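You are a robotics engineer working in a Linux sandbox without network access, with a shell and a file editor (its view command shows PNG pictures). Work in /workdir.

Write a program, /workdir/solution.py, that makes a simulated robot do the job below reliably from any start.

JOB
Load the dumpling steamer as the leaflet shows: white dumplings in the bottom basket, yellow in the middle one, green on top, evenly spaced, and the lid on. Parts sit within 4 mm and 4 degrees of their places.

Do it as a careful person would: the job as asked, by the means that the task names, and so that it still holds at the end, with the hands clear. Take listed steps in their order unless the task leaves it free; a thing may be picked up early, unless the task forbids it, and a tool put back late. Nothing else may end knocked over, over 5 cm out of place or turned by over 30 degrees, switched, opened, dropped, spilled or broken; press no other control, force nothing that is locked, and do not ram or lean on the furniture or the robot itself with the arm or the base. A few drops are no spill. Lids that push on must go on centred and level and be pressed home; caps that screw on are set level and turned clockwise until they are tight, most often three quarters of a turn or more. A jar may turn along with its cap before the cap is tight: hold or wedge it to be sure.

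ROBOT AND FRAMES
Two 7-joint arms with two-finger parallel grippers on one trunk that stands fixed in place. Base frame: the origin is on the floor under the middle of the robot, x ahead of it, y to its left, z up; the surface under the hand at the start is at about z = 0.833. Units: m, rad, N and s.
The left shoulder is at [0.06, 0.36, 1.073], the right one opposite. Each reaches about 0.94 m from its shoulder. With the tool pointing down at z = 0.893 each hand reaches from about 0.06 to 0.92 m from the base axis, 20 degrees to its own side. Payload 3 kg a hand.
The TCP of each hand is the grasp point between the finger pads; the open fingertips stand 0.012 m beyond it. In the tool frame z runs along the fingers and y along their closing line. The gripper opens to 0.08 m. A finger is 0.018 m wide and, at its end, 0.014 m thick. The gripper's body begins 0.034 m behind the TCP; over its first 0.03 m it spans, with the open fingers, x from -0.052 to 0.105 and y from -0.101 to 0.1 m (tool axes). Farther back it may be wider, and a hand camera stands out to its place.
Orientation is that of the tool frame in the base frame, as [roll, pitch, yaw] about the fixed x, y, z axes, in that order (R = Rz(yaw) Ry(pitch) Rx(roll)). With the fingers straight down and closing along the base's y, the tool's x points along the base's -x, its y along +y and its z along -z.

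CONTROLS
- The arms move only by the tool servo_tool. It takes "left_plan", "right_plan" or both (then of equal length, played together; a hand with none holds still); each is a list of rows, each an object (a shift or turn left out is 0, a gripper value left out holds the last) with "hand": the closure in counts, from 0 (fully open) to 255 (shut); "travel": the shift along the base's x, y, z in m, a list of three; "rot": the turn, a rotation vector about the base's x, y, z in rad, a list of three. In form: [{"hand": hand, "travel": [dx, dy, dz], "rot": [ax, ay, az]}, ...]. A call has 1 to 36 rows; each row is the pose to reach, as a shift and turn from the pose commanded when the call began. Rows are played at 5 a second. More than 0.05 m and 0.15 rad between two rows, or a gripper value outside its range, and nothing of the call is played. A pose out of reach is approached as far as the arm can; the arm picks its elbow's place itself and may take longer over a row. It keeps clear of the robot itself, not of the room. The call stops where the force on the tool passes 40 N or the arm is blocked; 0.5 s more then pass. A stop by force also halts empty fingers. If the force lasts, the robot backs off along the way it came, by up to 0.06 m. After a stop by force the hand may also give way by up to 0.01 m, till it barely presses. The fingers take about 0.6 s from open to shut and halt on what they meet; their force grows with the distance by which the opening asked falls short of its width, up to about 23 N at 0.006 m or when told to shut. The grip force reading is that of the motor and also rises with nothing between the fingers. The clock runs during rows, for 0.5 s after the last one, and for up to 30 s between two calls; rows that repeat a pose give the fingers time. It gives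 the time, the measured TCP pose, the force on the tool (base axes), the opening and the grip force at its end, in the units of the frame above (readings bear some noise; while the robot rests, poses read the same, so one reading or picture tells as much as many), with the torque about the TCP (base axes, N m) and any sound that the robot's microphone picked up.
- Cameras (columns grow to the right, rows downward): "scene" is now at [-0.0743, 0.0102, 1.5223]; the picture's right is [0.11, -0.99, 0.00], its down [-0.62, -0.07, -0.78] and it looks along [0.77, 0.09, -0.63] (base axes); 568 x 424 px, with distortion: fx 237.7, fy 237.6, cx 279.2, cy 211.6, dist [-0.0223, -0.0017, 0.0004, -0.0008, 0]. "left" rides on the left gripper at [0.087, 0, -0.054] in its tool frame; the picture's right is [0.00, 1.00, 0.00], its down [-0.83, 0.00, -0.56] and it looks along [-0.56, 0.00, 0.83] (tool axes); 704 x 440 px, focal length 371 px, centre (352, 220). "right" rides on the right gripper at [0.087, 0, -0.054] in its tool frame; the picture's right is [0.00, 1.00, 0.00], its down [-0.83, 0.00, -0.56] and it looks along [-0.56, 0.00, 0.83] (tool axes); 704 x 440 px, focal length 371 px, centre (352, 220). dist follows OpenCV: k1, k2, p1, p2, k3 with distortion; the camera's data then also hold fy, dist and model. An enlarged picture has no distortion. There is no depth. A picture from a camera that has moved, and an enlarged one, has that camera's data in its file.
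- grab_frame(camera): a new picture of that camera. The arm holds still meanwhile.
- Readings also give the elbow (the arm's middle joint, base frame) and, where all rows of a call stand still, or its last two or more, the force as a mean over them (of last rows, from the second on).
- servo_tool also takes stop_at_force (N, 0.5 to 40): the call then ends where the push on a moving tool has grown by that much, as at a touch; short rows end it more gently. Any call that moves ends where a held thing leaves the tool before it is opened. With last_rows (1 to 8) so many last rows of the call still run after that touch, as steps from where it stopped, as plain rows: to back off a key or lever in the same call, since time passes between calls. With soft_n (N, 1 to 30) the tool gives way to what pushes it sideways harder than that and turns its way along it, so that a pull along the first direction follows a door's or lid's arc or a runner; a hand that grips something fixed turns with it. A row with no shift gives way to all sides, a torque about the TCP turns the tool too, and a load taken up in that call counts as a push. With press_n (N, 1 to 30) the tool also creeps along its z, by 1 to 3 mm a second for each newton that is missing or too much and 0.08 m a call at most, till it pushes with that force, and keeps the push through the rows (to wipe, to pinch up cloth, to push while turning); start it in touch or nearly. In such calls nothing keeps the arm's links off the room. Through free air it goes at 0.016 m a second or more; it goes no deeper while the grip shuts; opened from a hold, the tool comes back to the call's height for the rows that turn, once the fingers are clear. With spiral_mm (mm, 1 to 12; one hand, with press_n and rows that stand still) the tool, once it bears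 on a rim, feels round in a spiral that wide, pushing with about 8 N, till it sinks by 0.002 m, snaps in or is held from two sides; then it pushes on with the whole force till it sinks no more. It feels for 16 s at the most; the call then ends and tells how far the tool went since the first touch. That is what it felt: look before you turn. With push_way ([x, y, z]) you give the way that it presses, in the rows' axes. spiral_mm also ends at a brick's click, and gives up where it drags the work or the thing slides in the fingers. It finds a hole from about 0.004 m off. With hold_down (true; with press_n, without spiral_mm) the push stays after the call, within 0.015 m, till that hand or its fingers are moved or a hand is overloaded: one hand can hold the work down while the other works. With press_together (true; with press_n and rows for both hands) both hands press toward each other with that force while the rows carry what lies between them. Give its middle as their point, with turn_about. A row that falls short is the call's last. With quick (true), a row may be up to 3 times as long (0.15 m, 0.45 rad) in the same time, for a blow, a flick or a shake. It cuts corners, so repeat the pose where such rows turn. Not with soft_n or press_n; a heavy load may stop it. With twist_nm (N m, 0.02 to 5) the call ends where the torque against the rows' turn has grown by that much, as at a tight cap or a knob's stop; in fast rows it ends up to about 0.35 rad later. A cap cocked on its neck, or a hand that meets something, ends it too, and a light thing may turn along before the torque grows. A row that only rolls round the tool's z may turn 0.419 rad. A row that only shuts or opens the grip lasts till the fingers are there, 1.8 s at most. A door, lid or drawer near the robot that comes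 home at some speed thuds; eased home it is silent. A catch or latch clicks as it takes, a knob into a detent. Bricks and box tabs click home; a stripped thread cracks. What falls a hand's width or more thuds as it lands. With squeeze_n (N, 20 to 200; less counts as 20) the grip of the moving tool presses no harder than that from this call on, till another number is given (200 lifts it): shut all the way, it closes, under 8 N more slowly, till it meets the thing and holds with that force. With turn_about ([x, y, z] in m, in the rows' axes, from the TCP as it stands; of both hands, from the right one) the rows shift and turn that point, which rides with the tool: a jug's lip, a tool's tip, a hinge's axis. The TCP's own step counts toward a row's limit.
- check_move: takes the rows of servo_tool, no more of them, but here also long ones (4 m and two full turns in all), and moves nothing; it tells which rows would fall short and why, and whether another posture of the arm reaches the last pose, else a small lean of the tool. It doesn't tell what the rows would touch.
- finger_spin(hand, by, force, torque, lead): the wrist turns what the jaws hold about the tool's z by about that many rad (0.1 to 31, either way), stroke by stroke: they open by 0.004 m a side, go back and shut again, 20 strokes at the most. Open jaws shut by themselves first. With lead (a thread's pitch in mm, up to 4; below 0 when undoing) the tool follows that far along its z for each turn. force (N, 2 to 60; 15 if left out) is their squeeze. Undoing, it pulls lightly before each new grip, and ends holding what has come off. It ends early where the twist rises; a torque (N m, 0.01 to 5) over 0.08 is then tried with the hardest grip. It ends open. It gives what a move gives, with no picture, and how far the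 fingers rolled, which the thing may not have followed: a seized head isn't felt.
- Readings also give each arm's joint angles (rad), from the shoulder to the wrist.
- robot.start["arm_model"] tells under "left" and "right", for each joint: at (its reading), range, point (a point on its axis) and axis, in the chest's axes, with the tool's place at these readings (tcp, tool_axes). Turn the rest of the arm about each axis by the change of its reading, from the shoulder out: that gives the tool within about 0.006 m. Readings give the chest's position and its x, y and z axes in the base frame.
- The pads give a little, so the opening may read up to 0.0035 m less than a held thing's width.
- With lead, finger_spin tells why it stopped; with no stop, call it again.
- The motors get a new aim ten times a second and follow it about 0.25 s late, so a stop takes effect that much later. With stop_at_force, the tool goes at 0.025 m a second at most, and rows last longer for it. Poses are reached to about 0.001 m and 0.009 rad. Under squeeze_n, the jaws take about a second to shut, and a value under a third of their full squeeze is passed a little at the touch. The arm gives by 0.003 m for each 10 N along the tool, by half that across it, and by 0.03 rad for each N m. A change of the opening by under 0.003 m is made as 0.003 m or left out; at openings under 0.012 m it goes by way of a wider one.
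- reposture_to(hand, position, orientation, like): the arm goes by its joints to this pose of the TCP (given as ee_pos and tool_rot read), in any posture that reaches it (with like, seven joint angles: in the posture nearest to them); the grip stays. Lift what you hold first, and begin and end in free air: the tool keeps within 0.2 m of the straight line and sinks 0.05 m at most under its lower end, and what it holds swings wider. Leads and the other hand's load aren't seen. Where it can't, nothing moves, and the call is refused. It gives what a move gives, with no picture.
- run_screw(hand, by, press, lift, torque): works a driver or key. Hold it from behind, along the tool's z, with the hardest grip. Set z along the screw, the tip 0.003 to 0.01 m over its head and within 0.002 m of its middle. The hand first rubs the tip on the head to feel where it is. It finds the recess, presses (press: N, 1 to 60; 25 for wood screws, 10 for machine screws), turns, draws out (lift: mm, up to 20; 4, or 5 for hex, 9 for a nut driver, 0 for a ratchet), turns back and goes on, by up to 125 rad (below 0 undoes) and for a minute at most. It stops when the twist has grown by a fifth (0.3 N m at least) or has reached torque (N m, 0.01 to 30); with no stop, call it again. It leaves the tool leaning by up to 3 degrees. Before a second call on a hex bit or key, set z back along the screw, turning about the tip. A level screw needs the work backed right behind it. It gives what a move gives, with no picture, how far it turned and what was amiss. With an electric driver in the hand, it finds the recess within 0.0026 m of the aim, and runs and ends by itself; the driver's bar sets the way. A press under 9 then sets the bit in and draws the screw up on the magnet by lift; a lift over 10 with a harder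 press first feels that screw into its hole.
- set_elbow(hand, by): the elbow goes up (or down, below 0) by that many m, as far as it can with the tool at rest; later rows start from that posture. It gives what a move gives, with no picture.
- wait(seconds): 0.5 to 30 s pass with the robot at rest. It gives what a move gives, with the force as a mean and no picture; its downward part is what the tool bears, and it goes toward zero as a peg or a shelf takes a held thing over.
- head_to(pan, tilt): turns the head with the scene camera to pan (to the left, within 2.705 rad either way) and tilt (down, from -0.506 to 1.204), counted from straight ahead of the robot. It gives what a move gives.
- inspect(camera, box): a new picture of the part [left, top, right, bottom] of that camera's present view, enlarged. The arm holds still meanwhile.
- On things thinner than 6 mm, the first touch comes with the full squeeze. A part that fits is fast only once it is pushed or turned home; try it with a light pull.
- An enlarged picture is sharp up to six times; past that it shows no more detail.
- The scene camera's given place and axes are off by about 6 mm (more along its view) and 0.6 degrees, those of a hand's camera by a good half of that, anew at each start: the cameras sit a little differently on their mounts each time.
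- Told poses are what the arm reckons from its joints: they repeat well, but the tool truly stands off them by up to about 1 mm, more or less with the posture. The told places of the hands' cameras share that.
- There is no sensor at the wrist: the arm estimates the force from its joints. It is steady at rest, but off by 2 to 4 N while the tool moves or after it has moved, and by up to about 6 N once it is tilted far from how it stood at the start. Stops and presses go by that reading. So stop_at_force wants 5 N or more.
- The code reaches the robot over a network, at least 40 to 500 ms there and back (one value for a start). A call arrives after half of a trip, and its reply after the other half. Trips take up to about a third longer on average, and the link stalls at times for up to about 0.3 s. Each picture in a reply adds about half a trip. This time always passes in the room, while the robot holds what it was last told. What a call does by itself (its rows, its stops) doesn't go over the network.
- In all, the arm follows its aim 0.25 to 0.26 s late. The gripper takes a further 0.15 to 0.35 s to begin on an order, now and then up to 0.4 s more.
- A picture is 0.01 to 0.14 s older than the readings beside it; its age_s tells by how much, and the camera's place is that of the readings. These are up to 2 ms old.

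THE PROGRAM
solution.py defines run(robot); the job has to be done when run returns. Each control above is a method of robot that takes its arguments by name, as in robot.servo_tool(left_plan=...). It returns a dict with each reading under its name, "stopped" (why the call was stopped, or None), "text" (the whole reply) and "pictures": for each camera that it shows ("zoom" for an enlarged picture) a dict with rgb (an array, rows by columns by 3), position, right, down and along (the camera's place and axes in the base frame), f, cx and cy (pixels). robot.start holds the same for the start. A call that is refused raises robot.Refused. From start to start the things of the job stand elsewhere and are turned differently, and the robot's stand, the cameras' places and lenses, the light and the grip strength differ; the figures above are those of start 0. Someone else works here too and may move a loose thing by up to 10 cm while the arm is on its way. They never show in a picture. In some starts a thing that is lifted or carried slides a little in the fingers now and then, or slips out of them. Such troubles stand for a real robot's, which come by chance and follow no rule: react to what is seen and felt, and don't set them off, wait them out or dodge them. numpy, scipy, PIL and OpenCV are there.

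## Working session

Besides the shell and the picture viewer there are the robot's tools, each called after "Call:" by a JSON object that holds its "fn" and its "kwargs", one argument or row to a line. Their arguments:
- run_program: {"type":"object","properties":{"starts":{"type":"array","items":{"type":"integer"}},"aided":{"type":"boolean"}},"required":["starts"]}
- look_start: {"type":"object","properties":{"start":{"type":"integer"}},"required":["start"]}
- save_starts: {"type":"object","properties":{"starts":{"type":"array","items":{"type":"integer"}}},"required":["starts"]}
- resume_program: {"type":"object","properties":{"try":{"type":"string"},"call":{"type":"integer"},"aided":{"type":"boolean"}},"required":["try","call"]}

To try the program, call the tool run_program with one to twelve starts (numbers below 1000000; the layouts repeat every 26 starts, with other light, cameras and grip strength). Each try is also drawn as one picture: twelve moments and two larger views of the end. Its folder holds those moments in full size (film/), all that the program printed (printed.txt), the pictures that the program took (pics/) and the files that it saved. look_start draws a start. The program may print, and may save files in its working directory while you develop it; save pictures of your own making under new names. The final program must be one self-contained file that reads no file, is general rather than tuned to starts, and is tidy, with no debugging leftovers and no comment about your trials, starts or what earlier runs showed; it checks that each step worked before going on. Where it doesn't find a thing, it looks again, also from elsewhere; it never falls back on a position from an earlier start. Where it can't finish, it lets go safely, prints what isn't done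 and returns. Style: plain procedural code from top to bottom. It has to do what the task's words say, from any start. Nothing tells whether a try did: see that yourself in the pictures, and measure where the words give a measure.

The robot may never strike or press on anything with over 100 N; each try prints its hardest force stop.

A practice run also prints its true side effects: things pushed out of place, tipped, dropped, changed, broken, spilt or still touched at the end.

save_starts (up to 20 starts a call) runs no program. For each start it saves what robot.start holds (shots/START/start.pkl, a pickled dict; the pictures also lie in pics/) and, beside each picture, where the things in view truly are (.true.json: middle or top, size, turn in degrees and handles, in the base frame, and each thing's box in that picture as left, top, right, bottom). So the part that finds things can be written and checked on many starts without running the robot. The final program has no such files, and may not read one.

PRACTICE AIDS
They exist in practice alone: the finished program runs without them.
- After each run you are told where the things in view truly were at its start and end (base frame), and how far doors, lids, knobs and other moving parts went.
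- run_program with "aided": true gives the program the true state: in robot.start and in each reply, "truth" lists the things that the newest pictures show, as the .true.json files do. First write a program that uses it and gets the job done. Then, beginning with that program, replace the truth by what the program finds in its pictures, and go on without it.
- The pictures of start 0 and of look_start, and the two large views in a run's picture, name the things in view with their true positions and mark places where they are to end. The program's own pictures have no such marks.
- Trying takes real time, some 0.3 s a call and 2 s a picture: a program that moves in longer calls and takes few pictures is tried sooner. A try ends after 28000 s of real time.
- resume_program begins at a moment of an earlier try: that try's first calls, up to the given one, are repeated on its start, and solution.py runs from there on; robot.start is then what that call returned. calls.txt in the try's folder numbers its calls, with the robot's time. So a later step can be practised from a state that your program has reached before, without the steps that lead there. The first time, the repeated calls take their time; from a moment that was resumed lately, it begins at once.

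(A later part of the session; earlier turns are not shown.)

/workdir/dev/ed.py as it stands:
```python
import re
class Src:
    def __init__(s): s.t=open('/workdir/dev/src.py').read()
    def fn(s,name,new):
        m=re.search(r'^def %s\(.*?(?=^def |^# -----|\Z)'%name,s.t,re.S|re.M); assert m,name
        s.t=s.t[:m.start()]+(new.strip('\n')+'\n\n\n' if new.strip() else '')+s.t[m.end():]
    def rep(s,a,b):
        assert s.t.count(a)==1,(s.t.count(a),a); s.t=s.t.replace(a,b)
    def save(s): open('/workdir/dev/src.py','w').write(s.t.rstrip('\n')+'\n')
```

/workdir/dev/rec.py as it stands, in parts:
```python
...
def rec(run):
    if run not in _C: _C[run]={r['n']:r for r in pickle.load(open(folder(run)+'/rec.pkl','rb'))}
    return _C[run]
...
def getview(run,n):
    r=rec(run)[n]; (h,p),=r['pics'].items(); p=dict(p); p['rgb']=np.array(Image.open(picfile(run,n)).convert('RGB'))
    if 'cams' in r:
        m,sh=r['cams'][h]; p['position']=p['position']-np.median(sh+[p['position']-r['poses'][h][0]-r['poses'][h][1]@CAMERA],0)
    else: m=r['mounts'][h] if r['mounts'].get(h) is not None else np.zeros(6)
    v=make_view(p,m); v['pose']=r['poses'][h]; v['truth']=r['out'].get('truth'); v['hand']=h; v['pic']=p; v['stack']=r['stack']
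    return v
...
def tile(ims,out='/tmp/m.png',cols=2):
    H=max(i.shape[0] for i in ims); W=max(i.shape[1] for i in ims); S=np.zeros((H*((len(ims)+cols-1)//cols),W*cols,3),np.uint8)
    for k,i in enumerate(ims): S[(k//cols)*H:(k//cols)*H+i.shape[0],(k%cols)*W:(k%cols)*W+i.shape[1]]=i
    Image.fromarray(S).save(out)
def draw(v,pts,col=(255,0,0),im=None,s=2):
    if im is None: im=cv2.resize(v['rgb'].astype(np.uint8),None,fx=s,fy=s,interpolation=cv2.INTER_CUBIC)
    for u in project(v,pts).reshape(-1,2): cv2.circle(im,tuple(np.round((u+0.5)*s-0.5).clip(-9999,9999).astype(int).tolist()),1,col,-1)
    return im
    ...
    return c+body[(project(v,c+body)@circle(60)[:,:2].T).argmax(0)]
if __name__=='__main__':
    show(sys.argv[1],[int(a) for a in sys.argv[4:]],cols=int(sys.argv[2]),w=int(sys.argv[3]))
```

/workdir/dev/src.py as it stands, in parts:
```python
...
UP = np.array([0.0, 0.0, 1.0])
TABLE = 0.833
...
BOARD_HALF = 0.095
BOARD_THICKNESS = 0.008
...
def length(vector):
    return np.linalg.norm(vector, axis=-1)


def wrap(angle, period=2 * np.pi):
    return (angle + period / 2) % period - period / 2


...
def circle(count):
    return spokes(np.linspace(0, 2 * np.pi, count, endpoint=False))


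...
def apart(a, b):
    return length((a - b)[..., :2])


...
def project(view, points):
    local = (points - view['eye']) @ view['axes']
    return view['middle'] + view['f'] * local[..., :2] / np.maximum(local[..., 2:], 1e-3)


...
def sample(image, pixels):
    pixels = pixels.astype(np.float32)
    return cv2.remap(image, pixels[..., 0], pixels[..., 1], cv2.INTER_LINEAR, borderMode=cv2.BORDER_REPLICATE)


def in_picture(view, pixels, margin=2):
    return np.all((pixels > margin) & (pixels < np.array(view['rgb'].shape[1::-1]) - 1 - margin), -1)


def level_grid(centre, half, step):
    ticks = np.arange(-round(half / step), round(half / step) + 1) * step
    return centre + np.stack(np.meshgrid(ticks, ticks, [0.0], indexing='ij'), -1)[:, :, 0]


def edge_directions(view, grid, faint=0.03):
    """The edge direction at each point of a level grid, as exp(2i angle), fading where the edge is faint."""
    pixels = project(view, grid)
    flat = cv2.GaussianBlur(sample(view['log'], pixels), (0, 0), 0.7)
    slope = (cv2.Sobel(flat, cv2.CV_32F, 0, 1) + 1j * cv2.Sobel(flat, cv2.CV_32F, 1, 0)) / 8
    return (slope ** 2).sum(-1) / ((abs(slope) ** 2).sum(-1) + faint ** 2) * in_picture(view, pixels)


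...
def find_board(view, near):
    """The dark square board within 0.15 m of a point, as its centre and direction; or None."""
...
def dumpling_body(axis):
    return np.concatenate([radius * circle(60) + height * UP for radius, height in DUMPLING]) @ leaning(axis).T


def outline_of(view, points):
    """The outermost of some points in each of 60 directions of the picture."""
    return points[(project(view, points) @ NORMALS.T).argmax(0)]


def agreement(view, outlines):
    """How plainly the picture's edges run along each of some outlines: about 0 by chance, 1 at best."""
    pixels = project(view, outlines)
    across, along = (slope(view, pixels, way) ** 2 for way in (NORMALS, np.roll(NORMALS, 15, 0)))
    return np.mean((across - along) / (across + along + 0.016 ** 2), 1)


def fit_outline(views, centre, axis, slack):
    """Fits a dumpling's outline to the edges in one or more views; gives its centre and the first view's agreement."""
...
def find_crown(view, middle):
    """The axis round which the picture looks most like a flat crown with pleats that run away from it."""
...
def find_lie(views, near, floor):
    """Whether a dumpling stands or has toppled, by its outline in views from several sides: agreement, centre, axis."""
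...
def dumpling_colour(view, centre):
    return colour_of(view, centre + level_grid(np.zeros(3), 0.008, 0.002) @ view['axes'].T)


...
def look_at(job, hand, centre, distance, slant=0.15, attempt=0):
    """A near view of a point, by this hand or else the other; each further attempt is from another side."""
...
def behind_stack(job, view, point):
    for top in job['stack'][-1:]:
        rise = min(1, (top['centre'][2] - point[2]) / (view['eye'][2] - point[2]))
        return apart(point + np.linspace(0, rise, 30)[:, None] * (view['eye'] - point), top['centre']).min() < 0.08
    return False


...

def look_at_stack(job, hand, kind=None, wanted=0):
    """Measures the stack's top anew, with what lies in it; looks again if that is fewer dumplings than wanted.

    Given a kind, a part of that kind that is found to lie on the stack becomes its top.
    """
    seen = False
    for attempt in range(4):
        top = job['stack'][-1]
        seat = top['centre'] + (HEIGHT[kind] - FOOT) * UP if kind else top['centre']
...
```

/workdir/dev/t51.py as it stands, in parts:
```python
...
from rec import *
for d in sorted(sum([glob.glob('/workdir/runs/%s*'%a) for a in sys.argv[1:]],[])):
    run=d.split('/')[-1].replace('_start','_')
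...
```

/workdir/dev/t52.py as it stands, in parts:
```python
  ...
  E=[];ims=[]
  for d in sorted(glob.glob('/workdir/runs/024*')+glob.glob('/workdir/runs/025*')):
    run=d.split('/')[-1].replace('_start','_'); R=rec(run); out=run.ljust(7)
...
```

Call:
{"fn": "run_program", "kwargs": {
  "starts": [42,39,26,46,47,49,51,32],
  "aided": true
}}

```text
start 42: the program ran to its end; ended at 846 s after 458 calls; force stops 0; side effects: none; picture: runs/032_start42/film.png
truly, at the start (base frame, m): bamboo basket middle [0.665, 0.28, 0.861], turned -90.0 degrees; white dumpling middle [0.641, -0.025, 0.855], turned -97.0 degrees; white dumpling middle [0.698, -0.099, 0.855], turned -57.0 degrees; white dumpling middle [0.772, -0.213, 0.852], turned -175.0 degrees; bamboo basket middle [0.84, 0.28, 0.861], turned -55.0 degrees; yellow dumpling middle [0.633, -0.091, 0.855], turned -97.0 degrees; yellow dumpling middle [0.69, -0.164, 0.855], turned -57.0 degrees; yellow dumpling middle [0.772, -0.041, 0.855], turned -17.0 degrees; bamboo basket middle [0.782, 0.437, 0.861], turned -22.0 degrees; green dumpling middle [0.625, -0.156, 0.855], turned -97.0 degrees; green dumpling middle [0.706, -0.033, 0.855], turned -57.0 degrees; green dumpling middle [0.764, -0.107, 0.855], turned -17.0 degrees; bamboo lid middle [0.922, -0.151, 0.854], turned -159.0 degrees; steamer pot middle [0.76, 0.115, 0.868], turned 0.0 degrees; dumpling board middle [0.698, -0.099, 0.837], turned -97.0 degrees
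truly, at the end (base frame, m): bamboo basket middle [0.759, 0.115, 0.924], turned -1.0 degrees; white dumpling middle [0.789, 0.098, 0.921], turned -53.0 degrees; bamboo basket middle [0.759, 0.114, 0.973], turned 0.0 degrees; yellow dumpling middle [0.79, 0.098, 0.97], turned -42.0 degrees; yellow dumpling middle [0.759, 0.15, 0.97], turned 43.0 degrees; bamboo basket middle [0.76, 0.115, 1.022], turned 0.0 degrees; green dumpling middle [0.76, 0.148, 1.019], turned -147.0 degrees; green dumpling middle [0.73, 0.098, 1.019], turned 42.0 degrees; green dumpling middle [0.789, 0.098, 1.019], turned -12.0 degrees; bamboo lid middle [0.758, 0.115, 1.064], turned -180.0 degrees
truly, parts that move: middle fridge door turns from 0 (shut) to 105 (open) degrees: 0 at the start, 0 to 0 on the way, 0 at the end
The steamer is loaded.
calls 458 time 846.3 cpu 52

start 39: the program ran to its end; ended at 1044 s after 497 calls; force stops 0; side effects: none; picture: runs/032_start39/film.png
truly, at the start (base frame, m): bamboo basket middle [0.665, 0.18, 0.861], turned -90.0 degrees; white dumpling middle [0.693, -0.162, 0.855], turned -117.0 degrees; white dumpling middle [0.722, -0.251, 0.855], turned -77.0 degrees; white dumpling middle [0.751, -0.34, 0.855], turned -37.0 degrees; bamboo basket middle [0.84, 0.18, 0.861], turned -55.0 degrees; yellow dumpling middle [0.66, -0.209, 0.855], turned 37.0 degrees; yellow dumpling middle [0.692, -0.31, 0.855], turned -77.0 degrees; yellow dumpling middle [0.81, -0.211, 0.855], turned -31.0 degrees; bamboo basket middle [0.744, 0.336, 0.861], turned -21.0 degrees; green dumpling middle [0.633, -0.28, 0.855], turned -117.0 degrees; green dumpling middle [0.752, -0.192, 0.855], turned -77.0 degrees; green dumpling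 middle [0.781, -0.281, 0.855], turned -37.0 degrees; bamboo lid middle [0.946, -0.252, 0.854], turned -176.0 degrees; steamer pot middle [0.76, 0.015, 0.868], turned 0.0 degrees; dumpling board middle [0.722, -0.251, 0.837], turned -117.0 degrees
truly, at the end (base frame, m): bamboo basket middle [0.761, 0.015, 0.924], turned 1.0 degrees; bamboo basket middle [0.761, 0.014, 0.973], turned 0.0 degrees; bamboo basket middle [0.761, 0.015, 1.022], turned 1.0 degrees; green dumpling middle [0.76, 0.049, 1.019], turned -2.0 degrees; bamboo lid middle [0.76, 0.016, 1.064], turned -179.0 degrees
truly, parts that move: left fridge door turns from 0 (shut) to 105 (open) degrees: 0 at the start, 0 to 0 on the way, 0 at the end; middle fridge door turns from 0 (shut) to 105 (open) degrees: 0 at the start, 0 to 0 on the way, 0 at the end
The steamer is loaded.
calls 497 time 1043.4 cpu 63

start 26: the program ran to its end; ended at 740 s after 404 calls; force stops 0; side effects: none; picture: runs/032_start26/film.png
truly, at the start (base frame, m): bamboo basket middle [0.665, 0.23, 0.861], turned -90.0 degrees; white dumpling middle [0.625, 0.012, 0.847], turned 100.0 degrees; white dumpling middle [0.666, -0.121, 0.855], turned -50.0 degrees; white dumpling middle [0.732, -0.187, 0.855], turned -10.0 degrees; bamboo basket middle [0.84, 0.23, 0.861], turned -55.0 degrees; yellow dumpling middle [0.6, -0.121, 0.855], turned -90.0 degrees; yellow dumpling middle [0.666, -0.187, 0.855], turned -50.0 degrees; yellow dumpling middle [0.732, -0.055, 0.855], turned -10.0 degrees; bamboo basket middle [0.742, 0.385, 0.861], turned -22.0 degrees; green dumpling middle [0.6, -0.187, 0.855], turned -90.0 degrees; green dumpling middle [0.666, -0.055, 0.855], turned -50.0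 degrees; green dumpling middle [0.732, -0.121, 0.855], turned -10.0 degrees; bamboo lid middle [0.912, -0.175, 0.854], turned 155.0 degrees; steamer pot middle [0.76, 0.065, 0.868], turned 0.0 degrees; dumpling board middle [0.666, -0.121, 0.837], turned -90.0 degrees; steamer leaflet middle [1.08, 0.159, 0.966], turned -84.0 degrees
truly, at the end (base frame, m): bamboo basket middle [0.76, 0.064, 0.924], turned 0.0 degrees; white dumpling middle [0.789, 0.048, 0.921], turned -39.0 degrees; bamboo basket middle [0.76, 0.065, 0.973], turned 0.0 degrees; yellow dumpling middle [0.76, 0.099, 0.97], turned -140.0 degrees; yellow dumpling middle [0.789, 0.048, 0.97], turned -35.0 degrees; bamboo basket middle [0.761, 0.065, 1.022], turned 0.0 degrees; green dumpling middle [0.76, 0.099, 1.019], turned -65.0 degrees; green dumpling middle [0.73, 0.048, 1.019], turned 60.0 degrees; green dumpling middle [0.789, 0.047, 1.019], turned -15.0 degrees; bamboo lid middle [0.76, 0.065, 1.064], turned -180.0 degrees
The steamer is loaded.
calls 404 time 740.2 cpu 44

start 46: the program ran to its end; ended at 854 s after 470 calls; force stops 0; side effects: none; picture: runs/032_start46/film.png
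truly, at the start (base frame, m): bamboo basket middle [0.665, 0.23, 0.861], turned -90.0 degrees; white dumpling middle [0.612, -0.111, 0.855], turned -78.0 degrees; white dumpling middle [0.691, -0.162, 0.855], turned -38.0 degrees; white dumpling middle [0.769, -0.212, 0.855], turned 2.0 degrees; bamboo basket middle [0.84, 0.23, 0.861], turned -55.0 degrees; yellow dumpling middle [0.626, -0.176, 0.855], turned -78.0 degrees; yellow dumpling middle [0.705, -0.226, 0.855], turned -38.0 degrees; yellow dumpling middle [0.741, -0.083, 0.855], turned 2.0 degrees; bamboo basket middle [0.725, 0.392, 0.861], turned -20.0 degrees; green dumpling middle [0.64, -0.24, 0.855], turned -78.0 degrees; green dumpling middle [0.677, -0.097, 0.855], turned -38.0 degrees; green dumpling middle [0.755, -0.148, 0.855], turned 2.0 degrees; bamboo lid middle [0.918, -0.224, 0.854], turned 10.0 degrees; steamer pot middle [0.76, 0.065, 0.868], turned 0.0 degrees; dumpling board middle [0.691, -0.162, 0.837], turned -78.0 degrees
truly, at the end (base frame, m): bamboo basket middle [0.761, 0.064, 0.924], turned -1.0 degrees; bamboo basket middle [0.76, 0.065, 0.973], turned 1.0 degrees; yellow dumpling middle [0.79, 0.047, 0.97], turned -63.0 degrees; yellow dumpling middle [0.759, 0.1, 0.97], turned 58.0 degrees; bamboo basket middle [0.76, 0.066, 1.022], turned -1.0 degrees; green dumpling middle [0.789, 0.048, 1.019], turned -58.0 degrees; green dumpling middle [0.759, 0.098, 1.019], turned -63.0 degrees; green dumpling middle [0.73, 0.048, 1.019], turned 83.0 degrees; bamboo lid middle [0.76, 0.066, 1.064], turned 0.0 degrees
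The steamer is loaded.
calls 470 time 853.6 cpu 51

start 47: the program ran to its end; ended at 816 s after 427 calls; force stops 0; side effects: none; picture: runs/032_start47/film.png
truly, at the start (base frame, m): bamboo basket middle [0.665, 0.23, 0.861], turned -90.0 degrees; white dumpling middle [0.606, -0.061, 0.855], turned -32.0 degrees; white dumpling middle [0.676, -0.135, 0.855], turned -54.0 degrees; white dumpling middle [0.738, -0.205, 0.855], turned -14.0 degrees; bamboo basket middle [0.84, 0.23, 0.861], turned -55.0 degrees; yellow dumpling middle [0.611, -0.13, 0.855], turned -94.0 degrees; yellow dumpling middle [0.672, -0.201, 0.855], turned -54.0 degrees; yellow dumpling middle [0.747, -0.074, 0.855], turned -14.0 degrees; bamboo basket middle [0.758, 0.391, 0.861], turned -20.0 degrees; green dumpling middle [0.606, -0.196, 0.855], turned -94.0 degrees; green dumpling middle [0.681, -0.069, 0.855], turned -54.0 degrees; green dumpling middle [0.742, -0.139, 0.855], turned -14.0 degrees; bamboo lid middle [0.952, -0.136, 0.854], turned 94.0 degrees; steamer pot middle [0.76, 0.065, 0.868], turned 0.0 degrees; dumpling board middle [0.676, -0.135, 0.837], turned -94.0 degrees
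truly, at the end (base frame, m): bamboo basket middle [0.758, 0.065, 0.924], turned 1.0 degrees; bamboo basket middle [0.758, 0.065, 0.973], turned 1.0 degrees; yellow dumpling middle [0.759, 0.1, 0.97], turned -144.0 degrees; yellow dumpling middle [0.788, 0.048, 0.97], turned -39.0 degrees; bamboo basket middle [0.76, 0.067, 1.022], turned -1.0 degrees; green dumpling middle [0.789, 0.05, 1.019], turned -79.0 degrees; green dumpling middle [0.76, 0.1, 1.019], turned -69.0 degrees; green dumpling middle [0.73, 0.049, 1.019], turned -119.0 degrees; bamboo lid middle [0.76, 0.068, 1.064], turned 90.0 degrees
The steamer is loaded.
calls 427 time 816.2 cpu 46

start 49: the program ran to its end; ended at 830 s after 456 calls; force stops 0; side effects: none; picture: runs/032_start49/film.png
truly, at the start (base frame, m): bamboo basket middle [0.665, 0.23, 0.861], turned -90.0 degrees; white dumpling middle [0.622, -0.064, 0.855], turned -98.0 degrees; white dumpling middle [0.679, -0.138, 0.855], turned -58.0 degrees; white dumpling middle [0.735, -0.212, 0.855], turned -18.0 degrees; bamboo basket middle [0.84, 0.23, 0.861], turned -55.0 degrees; yellow dumpling middle [0.613, -0.13, 0.855], turned -98.0 degrees; yellow dumpling middle [0.67, -0.204, 0.855], turned -58.0 degrees; yellow dumpling middle [0.753, -0.081, 0.855], turned -18.0 degrees; bamboo basket middle [0.74, 0.386, 0.861], turned -21.0 degrees; green dumpling middle [0.604, -0.195, 0.855], turned -98.0 degrees; green dumpling middle [0.687, -0.073, 0.855], turned -58.0 degrees; green dumpling middle [0.744, -0.147, 0.855], turned -18.0 degrees; bamboo lid middle [0.898, -0.183, 0.854], turned -6.0 degrees; steamer pot middle [0.76, 0.065, 0.868], turned 0.0 degrees; dumpling board middle [0.679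, -0.138, 0.837], turned -98.0 degrees
truly, at the end (base frame, m): bamboo basket middle [0.76, 0.064, 0.924], turned 0.0 degrees; bamboo basket middle [0.759, 0.064, 0.973], turned 1.0 degrees; yellow dumpling middle [0.759, 0.098, 0.97], turned -148.0 degrees; yellow dumpling middle [0.789, 0.047, 0.97], turned -38.0 degrees; bamboo basket middle [0.759, 0.064, 1.022], turned 0.0 degrees; green dumpling middle [0.789, 0.047, 1.019], turned -82.0 degrees; green dumpling middle [0.759, 0.099, 1.019], turned 3.0 degrees; green dumpling middle [0.73, 0.048, 1.019], turned 22.0 degrees; bamboo lid middle [0.76, 0.066, 1.064], turned 0.0 degrees
truly, parts that move: middle fridge door turns from 0 (shut) to 105 (open) degrees: 0 at the start, 0 to 0 on the way, 0 at the end
The steamer is loaded.
calls 456 time 829.7 cpu 53

start 51: the program ran to its end; ended at 804 s after 424 calls; force stops 0; side effects: none; picture: runs/032_start51/film.png
truly, at the start (base frame, m): bamboo basket middle [0.665, 0.18, 0.861], turned -90.0 degrees; white dumpling middle [0.642, -0.166, 0.855], turned -88.0 degrees; white dumpling middle [0.71, -0.23, 0.855], turned -48.0 degrees; white dumpling middle [0.778, -0.294, 0.855], turned -8.0 degrees; bamboo basket middle [0.84, 0.18, 0.861], turned -55.0 degrees; yellow dumpling middle [0.644, -0.232, 0.855], turned -88.0 degrees; yellow dumpling middle [0.712, -0.296, 0.855], turned -48.0 degrees; yellow dumpling middle [0.774, -0.162, 0.855], turned -8.0 degrees; bamboo basket middle [0.752, 0.333, 0.861], turned -20.0 degrees; green dumpling middle [0.648, -0.288, 0.855], turned 27.0 degrees; green dumpling middle [0.708, -0.164, 0.855], turned -48.0 degrees; green dumpling middle [0.776, -0.228, 0.855],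 turned -8.0 degrees; bamboo lid middle [0.919, -0.286, 0.854], turned 168.0 degrees
truly, at the end (base frame, m): bamboo basket middle [0.759, 0.015, 0.924], turned 0.0 degrees; white dumpling middle [0.789, -0.001, 0.921], turned -84.0 degrees; bamboo basket middle [0.76, 0.015, 0.973], turned 0.0 degrees; yellow dumpling middle [0.79, -0.002, 0.97], turned -69.0 degrees; yellow dumpling middle [0.76, 0.048, 0.97], turned 47.0 degrees; bamboo basket middle [0.759, 0.015, 1.022], turned 1.0 degrees; green dumpling middle [0.731, -0.002, 1.019], turned 52.0 degrees; green dumpling middle [0.789, -0.002, 1.019], turned -38.0 degrees; green dumpling middle [0.76, 0.048, 1.019], turned 62.0 degrees; bamboo lid middle [0.76, 0.015, 1.064], turned -180.0 degrees
truly, parts that move: middle fridge door turns from 0 (shut) to 105 (open) degrees: 0 at the start, 0 to 0 on the way, 0 at the end
The steamer is loaded.
calls 424 time 804.1 cpu 44

start 32: the program ran to its end; ended at 755 s after 416 calls; force stops 0; side effects: none; picture: runs/032_start32/film.png
truly, at the start (base frame, m): bamboo basket middle [0.665, 0.13, 0.861], turned -90.0 degrees; white dumpling middle [0.676, -0.175, 0.855], turned -93.0 degrees; white dumpling middle [0.738, -0.244, 0.855], turned -53.0 degrees; white dumpling middle [0.816, -0.33, 0.855], turned 49.0 degrees; bamboo basket middle [0.867, 0.129, 0.861], turned -59.0 degrees; yellow dumpling middle [0.672, -0.241, 0.855], turned -93.0 degrees; yellow dumpling middle [0.735, -0.31, 0.855], turned -53.0 degrees; yellow dumpling middle [0.808, -0.181, 0.855], turned -13.0 degrees; bamboo basket middle [0.759, 0.282, 0.861], turned -18.0 degrees; green dumpling middle [0.669, -0.306, 0.855], turned -93.0 degrees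; green dumpling middle [0.742, -0.178, 0.855], turned -53.0 degrees; green dumpling middle [0.804, -0.247, 0.855], turned -13.0 degrees; bamboo lid middle [0.977, -0.294, 0.854], turned -89.0 degrees; dumpling board middle [0.738, -0.244, 0.837], turned -93.0 degrees
truly, at the end (base frame, m): bamboo basket middle [0.759, -0.035, 0.924], turned 0.0 degrees; white dumpling middle [0.789, -0.053, 0.921], turned -143.0 degrees; bamboo basket middle [0.759, -0.034, 0.973], turned -1.0 degrees; yellow dumpling middle [0.759, 0.0, 0.97], turned 2.0 degrees; yellow dumpling middle [0.73, -0.052, 0.97], turned -28.0 degrees; yellow dumpling middle [0.788, -0.052, 0.97], turned -129.0 degrees; bamboo basket middle [0.759, -0.035, 1.022], turned 0.0 degrees; green dumpling middle [0.789, -0.052, 1.019], turned -123.0 degrees; green dumpling middle [0.759, -0.001, 1.019], turned -8.0 degrees; green dumpling middle [0.729, -0.052, 1.019], turned 10.0 degrees; bamboo lid middle [0.759, -0.036, 1.064], turned -89.0 degrees
The steamer is loaded.
calls 416 time 755.3 cpu 43
```

```bash
cd /workdir && python dev/score.py 032; grep -h "< find_handles" runs/032*/log.txt | awk '{printf "%.2f ", $5*57.3}'; echo; grep -H "find_lie" runs/032*/log.txt | cut -c1-170; python dev/t51.py 032 | awk '{print $1,$3,$4,$5,$6,$7,$8,$9,$10,$11, $NF}' | grep -v " 0/0$" | head; for r in 39 47; do grep -v "\. servo\|\. grab\|\. wait" runs/032_start$r/log.txt | grep "carry_part  \|seated\|= <lid\|put_back  " | cut -c1-170; done
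```

```text
032_start26     rings 1.0/0 0.0/0 1.0/0 0.0/0 | dump 34.0 w1.0 1.1 1.1 y0.0 0.6 0.4 g1.0 1.6 1.8 | parts 4 dumps 9 surveys 10 short 0 back 0 false 0 none 0 tb 0
032_start32     rings 1.0/0 1.4/1 1.0/0 1.4/1 | dump 34.0 w1.0 0.6 1.1 y1.4 1.7 1.4 g1.0 1.6 0.6 | parts 5 dumps 9 surveys 10 short 0 back 0 false 0 none 0 tb 0
032_start39     rings 1.0/1 1.4/0 1.0/1 1.0/1 | dump 34.0 w1.1 1.0 0.9 y2.0 2.1 1.1 g0.4 1.0 1.1 | parts 5 dumps 11 surveys 12 short 0 back 0 false 0 none 0 tb 0
032_start42     rings 1.0/1 1.4/0 0.0/0 2.0/0 | dump 34.0 w0.4 1.8 1.0 y2.0 1.1 1.8 g1.0 0.6 0.4 | parts 5 dumps 10 surveys 12 short 0 back 1 false 1 none 0 tb 0
032_start46     rings 1.4/1 0.0/1 1.0/1 1.0/0 | dump 34.0 w2.6 0.6 1.1 y1.4 1.9 1.5 g2.6 1.5 0.5 | parts 6 dumps 10 surveys 12 short 0 back 0 false 0 none 0 tb 0
032_start47     rings 2.0/1 2.0/1 2.0/1 3.0/0 | dump 34.0 w1.9 1.6 1.4 y1.9 2.6 1.4 g1.2 1.5 2.0 | parts 5 dumps 9 surveys 10 short 0 back 0 false 0 none 0 tb 0
032_start49     rings 1.0/0 1.4/1 1.4/0 1.0/0 | dump 34.0 w1.0 1.1 1.1 y1.4 1.5 1.1 g1.0 1.1 1.1 | parts 5 dumps 10 surveys 11 short 0 back 0 false 0 none 0 tb 0
032_start51     rings 1.0/0 0.0/0 1.0/1 0.0/0 | dump 34.0 w1.0 1.1 1.1 y1.0 0.4 0.6 g1.9 1.3 0.6 | parts 5 dumps 9 surveys 10 short 0 back 0 false 0 none 0 tb 0
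0.00 -0.25 0.25 0.25 0.25 1.00 0.00 0.00 0.00 0.25 0.00 0.00 -0.25 -0.25 0.00 0.00 
runs/032_start39/log.txt: 94  194.3     < find_lie (0.9125, [ 0.751 -0.34   0.851], [ 0.0138  0.0106 -0.9998]) cpu 2.8
runs/032_start39/log.txt:133  287.6     < find_lie (0.7753, [ 0.6222 -0.1347  0.851 ], [-0.7061  0.7061  0.0523]) cpu 3.0
runs/032_start49/log.txt:146  254.5     < find_lie (0.8779, [ 0.736  -0.2118  0.85  ], [0. 0. 1.]) cpu 2.9
032_26 bas tilt 1 dyaw 0 dxy [ 0. -1.] 0.1]
032_32 bas tilt 1 dyaw 0 dxy [1. 2.] F 0.2]
032_39 bas tilt 0 dyaw -1 dxy [ 0. -1.] 0.2]
032_39 bas tilt 1 dyaw 0 dxy [0. 0.] F -0.1]
032_42 bas tilt 1 dyaw -1 dxy [0. 0.] F 0.1]
032_46 bas tilt 0 dyaw 0 dxy [-2. -1.] F 0.4]
032_46 bas tilt 1 dyaw 0 dxy [ 0. -1.] -0.1]
032_47 bas tilt 1 dyaw -1 dxy [0. 1.] F -0.1]
032_47 bas tilt 1 dyaw 0 dxy [-1. 0.] F 0.2]
032_49 bas tilt 1 dyaw -1 dxy [ 1. -2.] 0.3]
 41   92.0   > carry_part  PLAN left <basket [0.6645 0.179  0.8895] lean 0.0 sup 1.00 grain 90.1> [err [-0.5 -1.   0.5] yaw -90.0 tilt 0] pick -125/0 put -34/0
 63  134.4   < seated False cpu 0.0
 63  134.4   > carry_part  PLAN left <basket [0.758  0.015  0.9518] lean 0.3 sup 1.00 grain 1.9> [err [-0.   1.  -0.2] yaw 1.0 tilt 0] pick -20/0 put -21/0
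 82  168.2   < seated True cpu 0.0
247  527.7   > carry_part  PLAN left <basket [0.8397 0.1801 0.889 ] lean 0.0 sup 1.00 grain -55.0> [err [-0.3  0.1 -0. ] yaw -55.0 tilt 0] pick -95/0 put -39/0
269  572.0   < seated True cpu 0.0
359  757.4   > carry_part  PLAN left <basket [0.7428 0.3354 0.8891] lean 0.0 sup 0.99 grain -20.6> [err [-1.2 -0.6  0.1] yaw -21.0 tilt 0] pick -25/0 put -4/0
381  801.9   < seated True cpu 0.0
474  998.2   > carry_part  PLAN right <lid [ 0.9462 -0.253   0.8587] lean 0.0 sup 1.00 grain 3.5> [err [ 0.2 -1.  -0.3] yaw -176.0 tilt 0] pick 170/-44 put 167/-44
496 1036.9         = <lid [0.7603 0.0152 1.0683] lean 0.2 sup 1.00 grain 0.8> [err [ 0.3 -0.8 -0.7] yaw -179.0 tilt 0] 
496 1036.9   < seated True cpu 0.0
 41   83.1   > carry_part  PLAN left <basket [0.6646 0.2305 0.8885] lean 0.0 sup 1.00 grain 90.1> [err [-0.4  0.5 -0.5] yaw -90.0 tilt 0] pick -55/0 put 35/0
 63  125.4   < seated False cpu 0.0
 63  125.4   > carry_part  PLAN left <basket [0.7598 0.066  0.9521] lean 0.3 sup 0.99 grain -1.9> [err [-0.2  1.   0.1] yaw -2.0 tilt 0] pick -30/0 put -28/0
 82  154.5   < seated True cpu 0.0
173  328.9   > carry_part  PLAN left <basket [0.8396 0.2309 0.8884] lean 0.0 sup 1.00 grain -55.2> [err [-0.4  0.9 -0.6] yaw -55.0 tilt 0] pick -75/0 put -20/0
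195  366.6   < seated True cpu 0.0
288  551.7   > carry_part  PLAN left <basket [0.7585 0.3914 0.8885] lean 0.0 sup 1.00 grain -19.8> [err [ 0.5  0.4 -0.5] yaw -20.0 tilt 0] pick -35/0 put -15/0
310  592.0   < seated True cpu 0.0
403  772.8   > carry_part  PLAN right <lid [ 0.9518 -0.1362  0.8579] lean 0.0 sup 1.00 grain 3.6> [err [-0.2 -0.2 -1.1] yaw 94.0 tilt 0] pick -170/-50 put -174/-50
425  808.0         = <lid [0.7594 0.0674 1.0674] lean 0.5 sup 1.00 grain 0.1> [err [-0.6 -0.6 -1.6] yaw 90.0 tilt 0] 
425  808.0   < seated True cpu 0.0
```

```bash
cd /workdir && export OMP_NUM_THREADS=1 && grep -A1 "< survey" runs/032_start39/log.txt | grep -o "{'centre.*\|None$" | head -5; awk '$1>=83 && $1<=96' runs/032_start39/log.txt | grep -v "\. servo" | cut -c1-170; python - <<'E'
import sys; sys.path.insert(0,'/workdir/dev')
from rec import *
R=rec('032_39'); ns=[n for n,r in R.items() if r['pics'] and 'look_closely' in r['stack'] and 83<n<=94]
V=[getview('032_39',n) for n in ns]; c=np.array([0.751,-0.34,0.85]); ims=[]
for v in V:
    d=c-v['eye']; print(np.arccos(-d[2]/length(d)),np.degrees(np.arctan2(d[1],d[0])),length(d),agreement(v,outline_of(v,c+dumpling_body(UP))[None]),fit_outline([v],c,UP,[0.001,0.001,0.001]))
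    im=draw(v,outline_of(v,c+dumpling_body(UP))); im=draw(v,outline_of(v,c+0.001*UP+dumpling_body(np.array([0.0138,0.0106,-0.9998]))),(0,0,255),im)
    u=project(v,c)*2; ims.append(cv2.getRectSubPix(im,(360,360),(float(u[0]),float(u[1]))))
print(find_lie(V,c,0.841))
tile(ims,cols=3)
E
```

```text
None
None
None
None
None
 84  175.8       < park True cpu 0.0
 86  179.0     . grab_frame {'camera': 'right'}
 86  179.0   < survey True cpu 1.4
 86  179.0         = whi(0.694,-0.163) whi(0.723,-0.252) yel(0.694,-0.313) gre(0.757,-0.194) yel(0.635,-0.282) yel(0.816,-0.213) gre(0.787,-0.284) whi(0.754,-0.343) bas(0
 86  179.0   < plan_dumpling PLAN right <white [ 0.7536 -0.3428  0.847 ] lean 0.0 sup 0.89> [err [ 2.6 -2.8 -3. ] yaw -37.0 tilt 0] pick -0/-4 put 30/-4 depth 0.0075 meri
 86  179.0   > look_closely  right <white [ 0.7536 -0.3428  0.847 ] lean 0.0 sup 0.89> [err [ 2.6 -2.8 -3. ] yaw -37.0 tilt 0] 0
 89  186.2     . grab_frame {'camera': 'right'}
 92  189.9     . grab_frame {'camera': 'right'}
 94  194.3     . grab_frame {'camera': 'right'}
 94  194.3     < find_lie (0.9125, [ 0.751 -0.34   0.851], [ 0.0138  0.0106 -0.9998]) cpu 2.8
 94  194.3   < look_closely <white [ 0.751 -0.34   0.851] lean 179.0 sup 0.91> [err [0. 0. 1.] yaw -37.0 tilt 0] cpu 3.4
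 94  194.3   < plan_dumpling PLAN right <white [ 0.751 -0.34   0.851] lean 179.0 sup 0.91> [err [0. 0. 1.] yaw -37.0 tilt 0] pick 15/35 put 125/-56 depth 0.0060 merit 0.0
 94  194.3   > carry_dumpling  PLAN right <white [ 0.751 -0.34   0.851] lean 179.0 sup 0.91> [err [0. 0. 1.] yaw -37.0 tilt 0] pick 15/35 put 125/-56 depth 0.0060 merit 0
0.21957755877790827 -0.4149114676952977 0.15658825073018287 [0.9661] (array([ 0.7511, -0.34  ,  0.8504]), np.float64(0.9696545434785951))
0.6296564137915649 -1.4852753068397997 0.19064854094317607 [0.8308] (array([ 0.7513, -0.34  ,  0.8499]), np.float64(0.8269883573334535))
0.6297028510577715 88.94514777302986 0.1908684609004031 [0.858] (array([ 0.7512, -0.3398,  0.8501]), np.float64(0.8434361254167706))
(np.float64(0.8849199104782794), array([ 0.751, -0.34 ,  0.85 ]), array([0., 0., 1.]))
```

View /tmp/m.png

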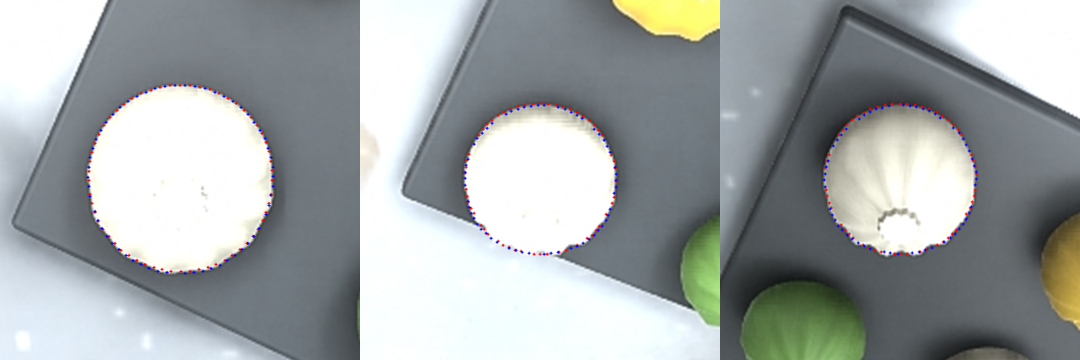

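```bash
cd /workdir && export OMP_NUM_THREADS=1 OPENBLAS_NUM_THREADS=1 && cat > dev/t55.py <<'E'
import sys,glob; sys.path.insert(0,'/workdir/dev')
from rec import *
def find_board2(view, near):
    step = 0.002
    grid = level_grid(np.r_[near[:2], TABLE + BOARD_THICKNESS], 0.3, step)
    edges = edge_directions(view, grid)
    spot = level_grid(np.zeros(3), 0.15, step) @ [1, 1j, 0]
    best, board = 0.0, None
    for angle in np.radians(np.arange(0, 90, 1.5)):
        local = spot * np.exp(-1j * angle)
        inside = BOARD_HALF - np.maximum(abs(local.real), abs(local.imag))
        sides = np.sign(abs(local.real) - abs(local.imag)) * (abs(inside) < 0.003)
        score = cv2.filter2D((edges * np.exp(-2j * angle)).real, -1, sides / abs(sides).sum(), borderType=cv2.BORDER_CONSTANT)
        score *= apart(grid, near) < 0.15
        if score.max() > best:
            best, board = score.max(), {'centre': grid.reshape(-1, 3)[score.argmax()], 'angle': angle,'s':score.max()}
    return board
if __name__=='__main__':
  ims=[]
  for d in sorted(glob.glob('/workdir/runs/024*')+glob.glob('/workdir/runs/025*')+glob.glob('/workdir/runs/032*')):
    run=d.split('/')[-1].replace('_start','_'); R=rec(run); out=run.ljust(7)
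    ns=[n for n,r in R.items() if 'right' in r['pics'] and r['stack'][-1]=='survey']
    for n in ns[:1]+ns[-1:]:
        v=getview(run,n); T=[t for t in v['truth'] if 'board' in t['name']]
        if not T: out+=' | no truth'; continue
        c=np.array(T[0]['centre']); near=c+[0.03,0.04,0]
        e=lambda b:'None' if b is None else '%.0fmm %.0f°'%(1e3*apart(b['centre'],c),np.degrees(wrap(b['angle']-np.radians(T[0]['yaw']),np.pi/2)))
        a,b=find_board(v,near),find_board2(v,near); f=find_board2(v,c+[0,0.33,0])
        out+=' | old %s new %s %.2f false %.2f'%(e(a),e(b),b['s'],f['s'] if f else 0)
        if a is None and len(ims)<4: ims.append(v['rgb'].astype(np.uint8)[::-1,::-1])
    print(out)
  tile(ims,cols=2)
E
python dev/t55.py
```

```text
024_10  | old 3mm -1° new 2mm 1° 0.83 false 0.39 | old 0mm -1° new 2mm 1° 0.86 false 0.31
024_14  | old 0mm 1° new 0mm 1° 0.82 false 0.36 | old 0mm 1° new 0mm 1° 0.89 false 0.33
024_15  | old 0mm -1° new 0mm -1° 0.89 false 0.40 | old 0mm -1° new 2mm -1° 0.90 false 0.35
024_17  | old 0mm 2° new 2mm 2° 0.80 false 0.34 | old 0mm 2° new 0mm 1° 0.90 false 0.34
024_19  | old 2mm 1° new 3mm 1° 0.74 false 0.38 | old 2mm 1° new 2mm 1° 0.92 false 0.37
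024_22  | old 4mm -1° new 3mm -1° 0.79 false 0.34 | old 4mm -1° new 3mm -1° 0.89 false 0.34
024_24  | old 0mm 0° new 0mm 0° 0.82 false 0.35 | old 0mm 0° new 0mm 0° 0.89 false 0.34
024_4   | old 2mm 0° new 0mm 0° 0.78 false 0.39 | old 2mm 0° new 2mm 0° 0.90 false 0.36
024_8   | old 6mm 1° new 4mm 0° 0.86 false 0.34 | old 4mm 1° new 3mm 0° 0.90 false 0.33
024_9   | old 2mm -1° new 2mm -1° 0.86 false 0.32 | old 4mm -1° new 4mm -1° 0.90 false 0.37
025_26  | old 0mm 0° new 0mm 0° 0.90 false 0.43 | old 2mm 0° new 2mm 0° 0.91 false 0.37
025_27  | old 6mm 1° new 4mm 0° 0.86 false 0.34 | old 2mm 1° new 2mm 0° 0.90 false 0.37
025_28  | old 0mm 1° new 2mm -0° 0.88 false 0.47 | old 0mm 1° new 2mm -0° 0.90 false 0.38
025_29  | old 2mm 0° new 2mm 0° 0.88 false 0.34 | old 2mm 0° new 2mm 0° 0.90 false 0.36
025_31  | old 0mm -1° new 0mm 1° 0.86 false 0.39 | old 2mm 1° new 2mm 1° 0.91 false 0.32
025_32  | old 2mm -1° new 2mm 0° 0.75 false 0.33 | old 3mm -1° new 2mm 0° 0.89 false 0.39
025_33  | old 0mm 0° new 0mm 0° 0.84 false 0.42 | old 2mm 0° new 2mm 0° 0.96 false 0.36
025_37  | old 2mm 0° new 3mm -0° 0.87 false 0.37 | old 2mm 0° new 2mm -0° 0.92 false 0.33
025_38  | old 43mm -3° new 3mm 0° 0.82 false 0.38 | old 3mm -1° new 3mm 0° 0.91 false 0.37
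025_39  | old None new 0mm 0° 0.80 false 0.31 | old None new 0mm 0° 0.89 false 0.37
025_42  | old 5mm 1° new 4mm -1° 0.80 false 0.35 | old 3mm -1° new 2mm -1° 0.80 false 0.34
025_44  | old 3mm 1° new 2mm 1° 0.90 false 0.41 | old 2mm 1° new 3mm 1° 0.90 false 0.37
032_26  | old 0mm 0° new 0mm 0° 0.90 false 0.43 | old 2mm 0° new 2mm 0° 0.91 false 0.37
032_32  | old 2mm -1° new 3mm -2° 0.76 false 0.33 | old 3mm -1° new 3mm 0° 0.88 false 0.39
032_39  | old None new 0mm 0° 0.80 false 0.31 | old None new 0mm 0° 0.89 false 0.35
032_42  | old 5mm 1° new 4mm -1° 0.79 false 0.34 | old 4mm 1° new 3mm -1° 0.87 false 0.35
032_46  | old 0mm 0° new 0mm 0° 0.87 false 0.34 | old 2mm 0° new 2mm 0° 0.90 false 0.37
032_47  | old 2mm 0° new 2mm -0° 0.86 false 0.41 | old 4mm 0° new 3mm -0° 0.89 false 0.34
032_49  | old 3mm 0° new 2mm 0° 0.87 false 0.37 | old 2mm 0° new 2mm 0° 0.90 false 0.32
032_51  | old 3mm -2° new 2mm -2° 0.82 false 0.35 | old 2mm -2° new 2mm -1° 0.88 false 0.37
```

View /tmp/m.png

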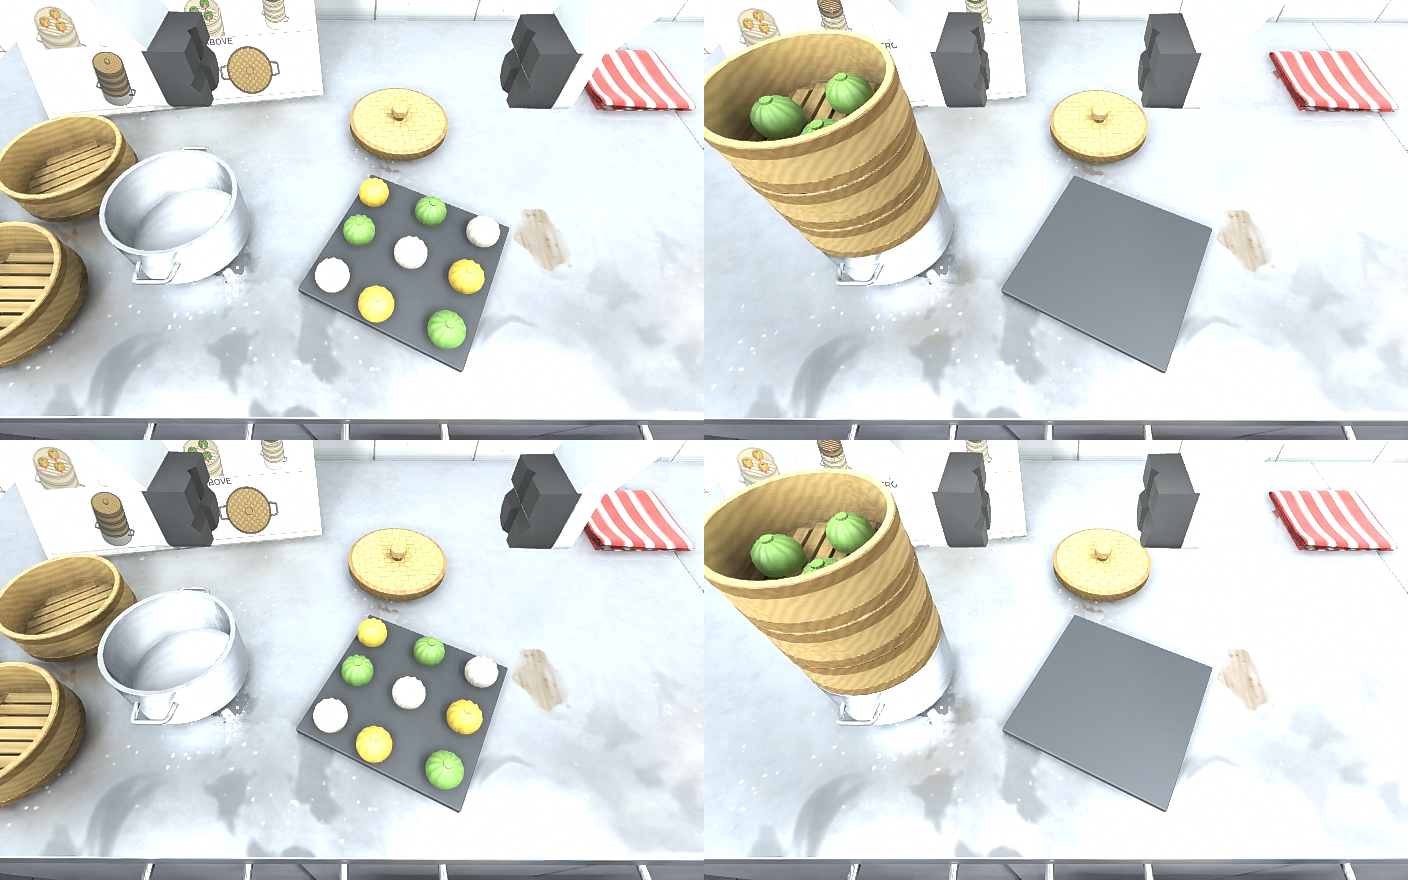

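```bash
cd /workdir && export OMP_NUM_THREADS=1 OPENBLAS_NUM_THREADS=1 && cat > /tmp/e.py <<'E'
import sys; sys.path.insert(0,'/workdir/dev')
from ed import Src
s=Src()
s.fn('find_board','''
def find_board(view, near):
    """The square board within 0.15 m of a point, as its centre and direction; or None."""
    step = 0.002
    grid = level_grid(np.r_[near[:2], TABLE + BOARD_THICKNESS], 0.3, step)
    edges = edge_directions(view, grid)
    spot = level_grid(np.zeros(3), 0.15, step) @ [1, 1j, 0]
    best, board = 0.6, None
    for angle in np.radians(np.arange(0, 90, 1.5)):
        local = spot * np.exp(-1j * angle)
        inside = BOARD_HALF - np.maximum(abs(local.real), abs(local.imag))
        sides = np.sign(abs(local.real) - abs(local.imag)) * (abs(inside) < 0.003)
        score = cv2.filter2D((edges * np.exp(-2j * angle)).real, -1, sides / abs(sides).sum(),
                             borderType=cv2.BORDER_CONSTANT) * (apart(grid, near) < 0.15)
        if score.max() > best:
            best, board = score.max(), {'centre': grid.reshape(-1, 3)[score.argmax()], 'angle': angle}
    return board
''')
s.fn('measure_dumpling','''
def measure_dumpling(job, hand, view, dumpling, floor, height_slack):
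    """Adds the axis to a dumpling that is seen from near. Till its crown shows, it is looked at from aside."""
    views = [view]
    for attempt in range(3):
        centre, axis = dumpling['centre'], UP
        for _ in range(2):
            middle = centre + 0.0025 * axis
            axis, crown = find_crown(views[0], middle)
            axis = UP if axis[2] > np.cos(0.16) else axis
            centre, support = fit_outline(views, middle - 0.0025 * axis, axis, [0.01, 0.01, height_slack])
        if crown > (0.3 if axis[2] > 0.9 else 0.42):
            break
        if attempt < 2:
            views.insert(0, look_at(job, hand, dumpling['centre'], 0.17, 0.6, attempt))
    else:
        support, centre, axis = find_lie(views[::-1], dumpling['centre'], floor)
    dumpling.update(centre=centre, axis=axis, support=support, view=view)
''')
s.save()
E
python /tmp/e.py; cat > dev/t56.py <<'E'
import sys,glob,pickle; sys.path.insert(0,'/workdir/dev')
from rec import *
rows=[]
for d in sorted(sum([glob.glob('/workdir/runs/%s*'%a) for a in sys.argv[1:]],[])):
    run=d.split('/')[-1].replace('_start','_'); R=rec(run)
    for n,r in R.items():
        if not r['pics'] or r['stack'][-1] not in ('survey','look_closely','look_at_stack'): continue
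        v=None
        T=r['out']['truth']; top=max([t['centre'][2] for t in T if 'bamboo' in t['name'] and t['centre'][2]>0.9]+[0]); pot=[t for t in T if 'pot' in t['name']]
        for t in T:
            c=np.array(t['centre'])
            if 'dumpling' not in t['name'] or 'board' in t['name']: continue
            if c[2]>0.9 and (abs(c[2]-top+0.003)>0.005 or r['stack'][-1]!='look_at_stack'): continue
            if v is None: v=getview(run,n)
            u=project(v,c)
            if not in_picture(v,u,25) or u[1]>300: continue
            if c[2]<0.9 and top and behind_stack({'stack':[{'centre':np.r_[pot[0]['centre'][:2] if pot else [0.76,0.06],top+0.03]}]},v,c): continue
            p=project(v,c+level_grid(np.zeros(3),0.008,0.002)@v['axes'].T).reshape(1,-1,2)
            rows.append((run,n,t['name'].split()[0],r['stack'][-1],length(c-v['eye']),np.median(sample(v['log'],p)[0],0),np.median(sample(v['rgb'],p)[0],0),dumpling_colour(v,c)))
pickle.dump(rows,open('/tmp/cols.pkl','wb'))
E
python dev/t56.py 024 025 032 && cat > dev/t57.py <<'E'
import pickle,numpy as np,cv2,collections
np.set_printoptions(precision=2,suppress=True)
rows=pickle.load(open('/tmp/cols.pkl','rb'))
print(len(rows),collections.Counter((r[2],r[7]) for r in rows))
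for r in rows:
    if r[7].replace('grey','white')!=r[2]: print(r[0],r[1],r[2],r[3],'%.2f'%r[4],r[5],r[6],r[7])
im=np.full((700,700,3),255,np.uint8)
P=lambda x,y:(int(350+x*400),int(640-y*330))
for r in rows:
    a,g,b=r[5]; cv2.circle(im,P(a-g,g-b),2,{'white':(90,90,90),'yellow':(0,170,230),'green':(0,160,0)}[r[2]],-1)
for a,b in (((-0.1,0.25),(-0.1,2)),((-0.1,0.25),(-1,0.25)),((-0.1,0.16),(1,1.59)),((0,0.3),(0.3,0))): cv2.line(im,P(*a),P(*b),(0,0,255),1)
cv2.line(im,P(0,-1),P(0,2),(200,200,200),1); cv2.line(im,P(-1,0),P(1,0),(200,200,200),1)
cv2.imwrite('/tmp/m.png',im)
E
python dev/t57.py | head -30
```

```text
3290 Counter({('green', 'green'): 1428, ('yellow', 'yellow'): 1088, ('white', 'white'): 736, ('white', 'grey'): 23, ('yellow', 'bamboo'): 8, ('green', 'yellow'): 5, ('yellow', 'white'): 2})
025_39 18 yellow survey 0.40 [ 0.28  0.24 -0.07] [254.75 254.84 186.32] bamboo
025_39 147 yellow survey 0.40 [ 0.25  0.21 -0.07] [254.61 254.48 191.84] bamboo
025_39 167 yellow survey 0.40 [ 0.24  0.21 -0.08] [254.71 254.72 190.17] bamboo
025_39 195 yellow survey 0.40 [ 0.24  0.2  -0.12] [254.7  254.68 184.63] bamboo
025_39 237 yellow survey 0.40 [0.31 0.28 0.08] [254.78 254.84 204.93] white
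025_39 237 yellow survey 0.43 [ 0.31  0.28 -0.04] [254.81 254.7  183.1 ] bamboo
025_39 237 green survey 0.40 [ 0.23  0.28 -0.02] [236.09 254.66 185.48] yellow
025_39 237 green survey 0.44 [ 0.21  0.28 -0.04] [229.7  254.03 179.62] yellow
032_39 18 yellow survey 0.40 [ 0.27  0.23 -0.09] [254.8  254.77 184.  ] bamboo
032_39 86 yellow survey 0.40 [ 0.24  0.21 -0.08] [254.7  254.86 190.66] bamboo
032_39 118 yellow survey 0.40 [ 0.24  0.2  -0.09] [254.59 254.58 190.41] bamboo
032_39 159 yellow survey 0.40 [ 0.26  0.23 -0.02] [254.66 254.66 196.75] white
032_39 159 green survey 0.40 [ 0.14  0.23 -0.12] [228.11 254.61 178.28] yellow
032_39 385 green survey 0.40 [ 0.11  0.21 -0.15] [226.09 254.45 177.05] yellow
032_39 385 green survey 0.44 [ 0.11  0.2  -0.16] [219.85 254.25 172.44] yellow
```

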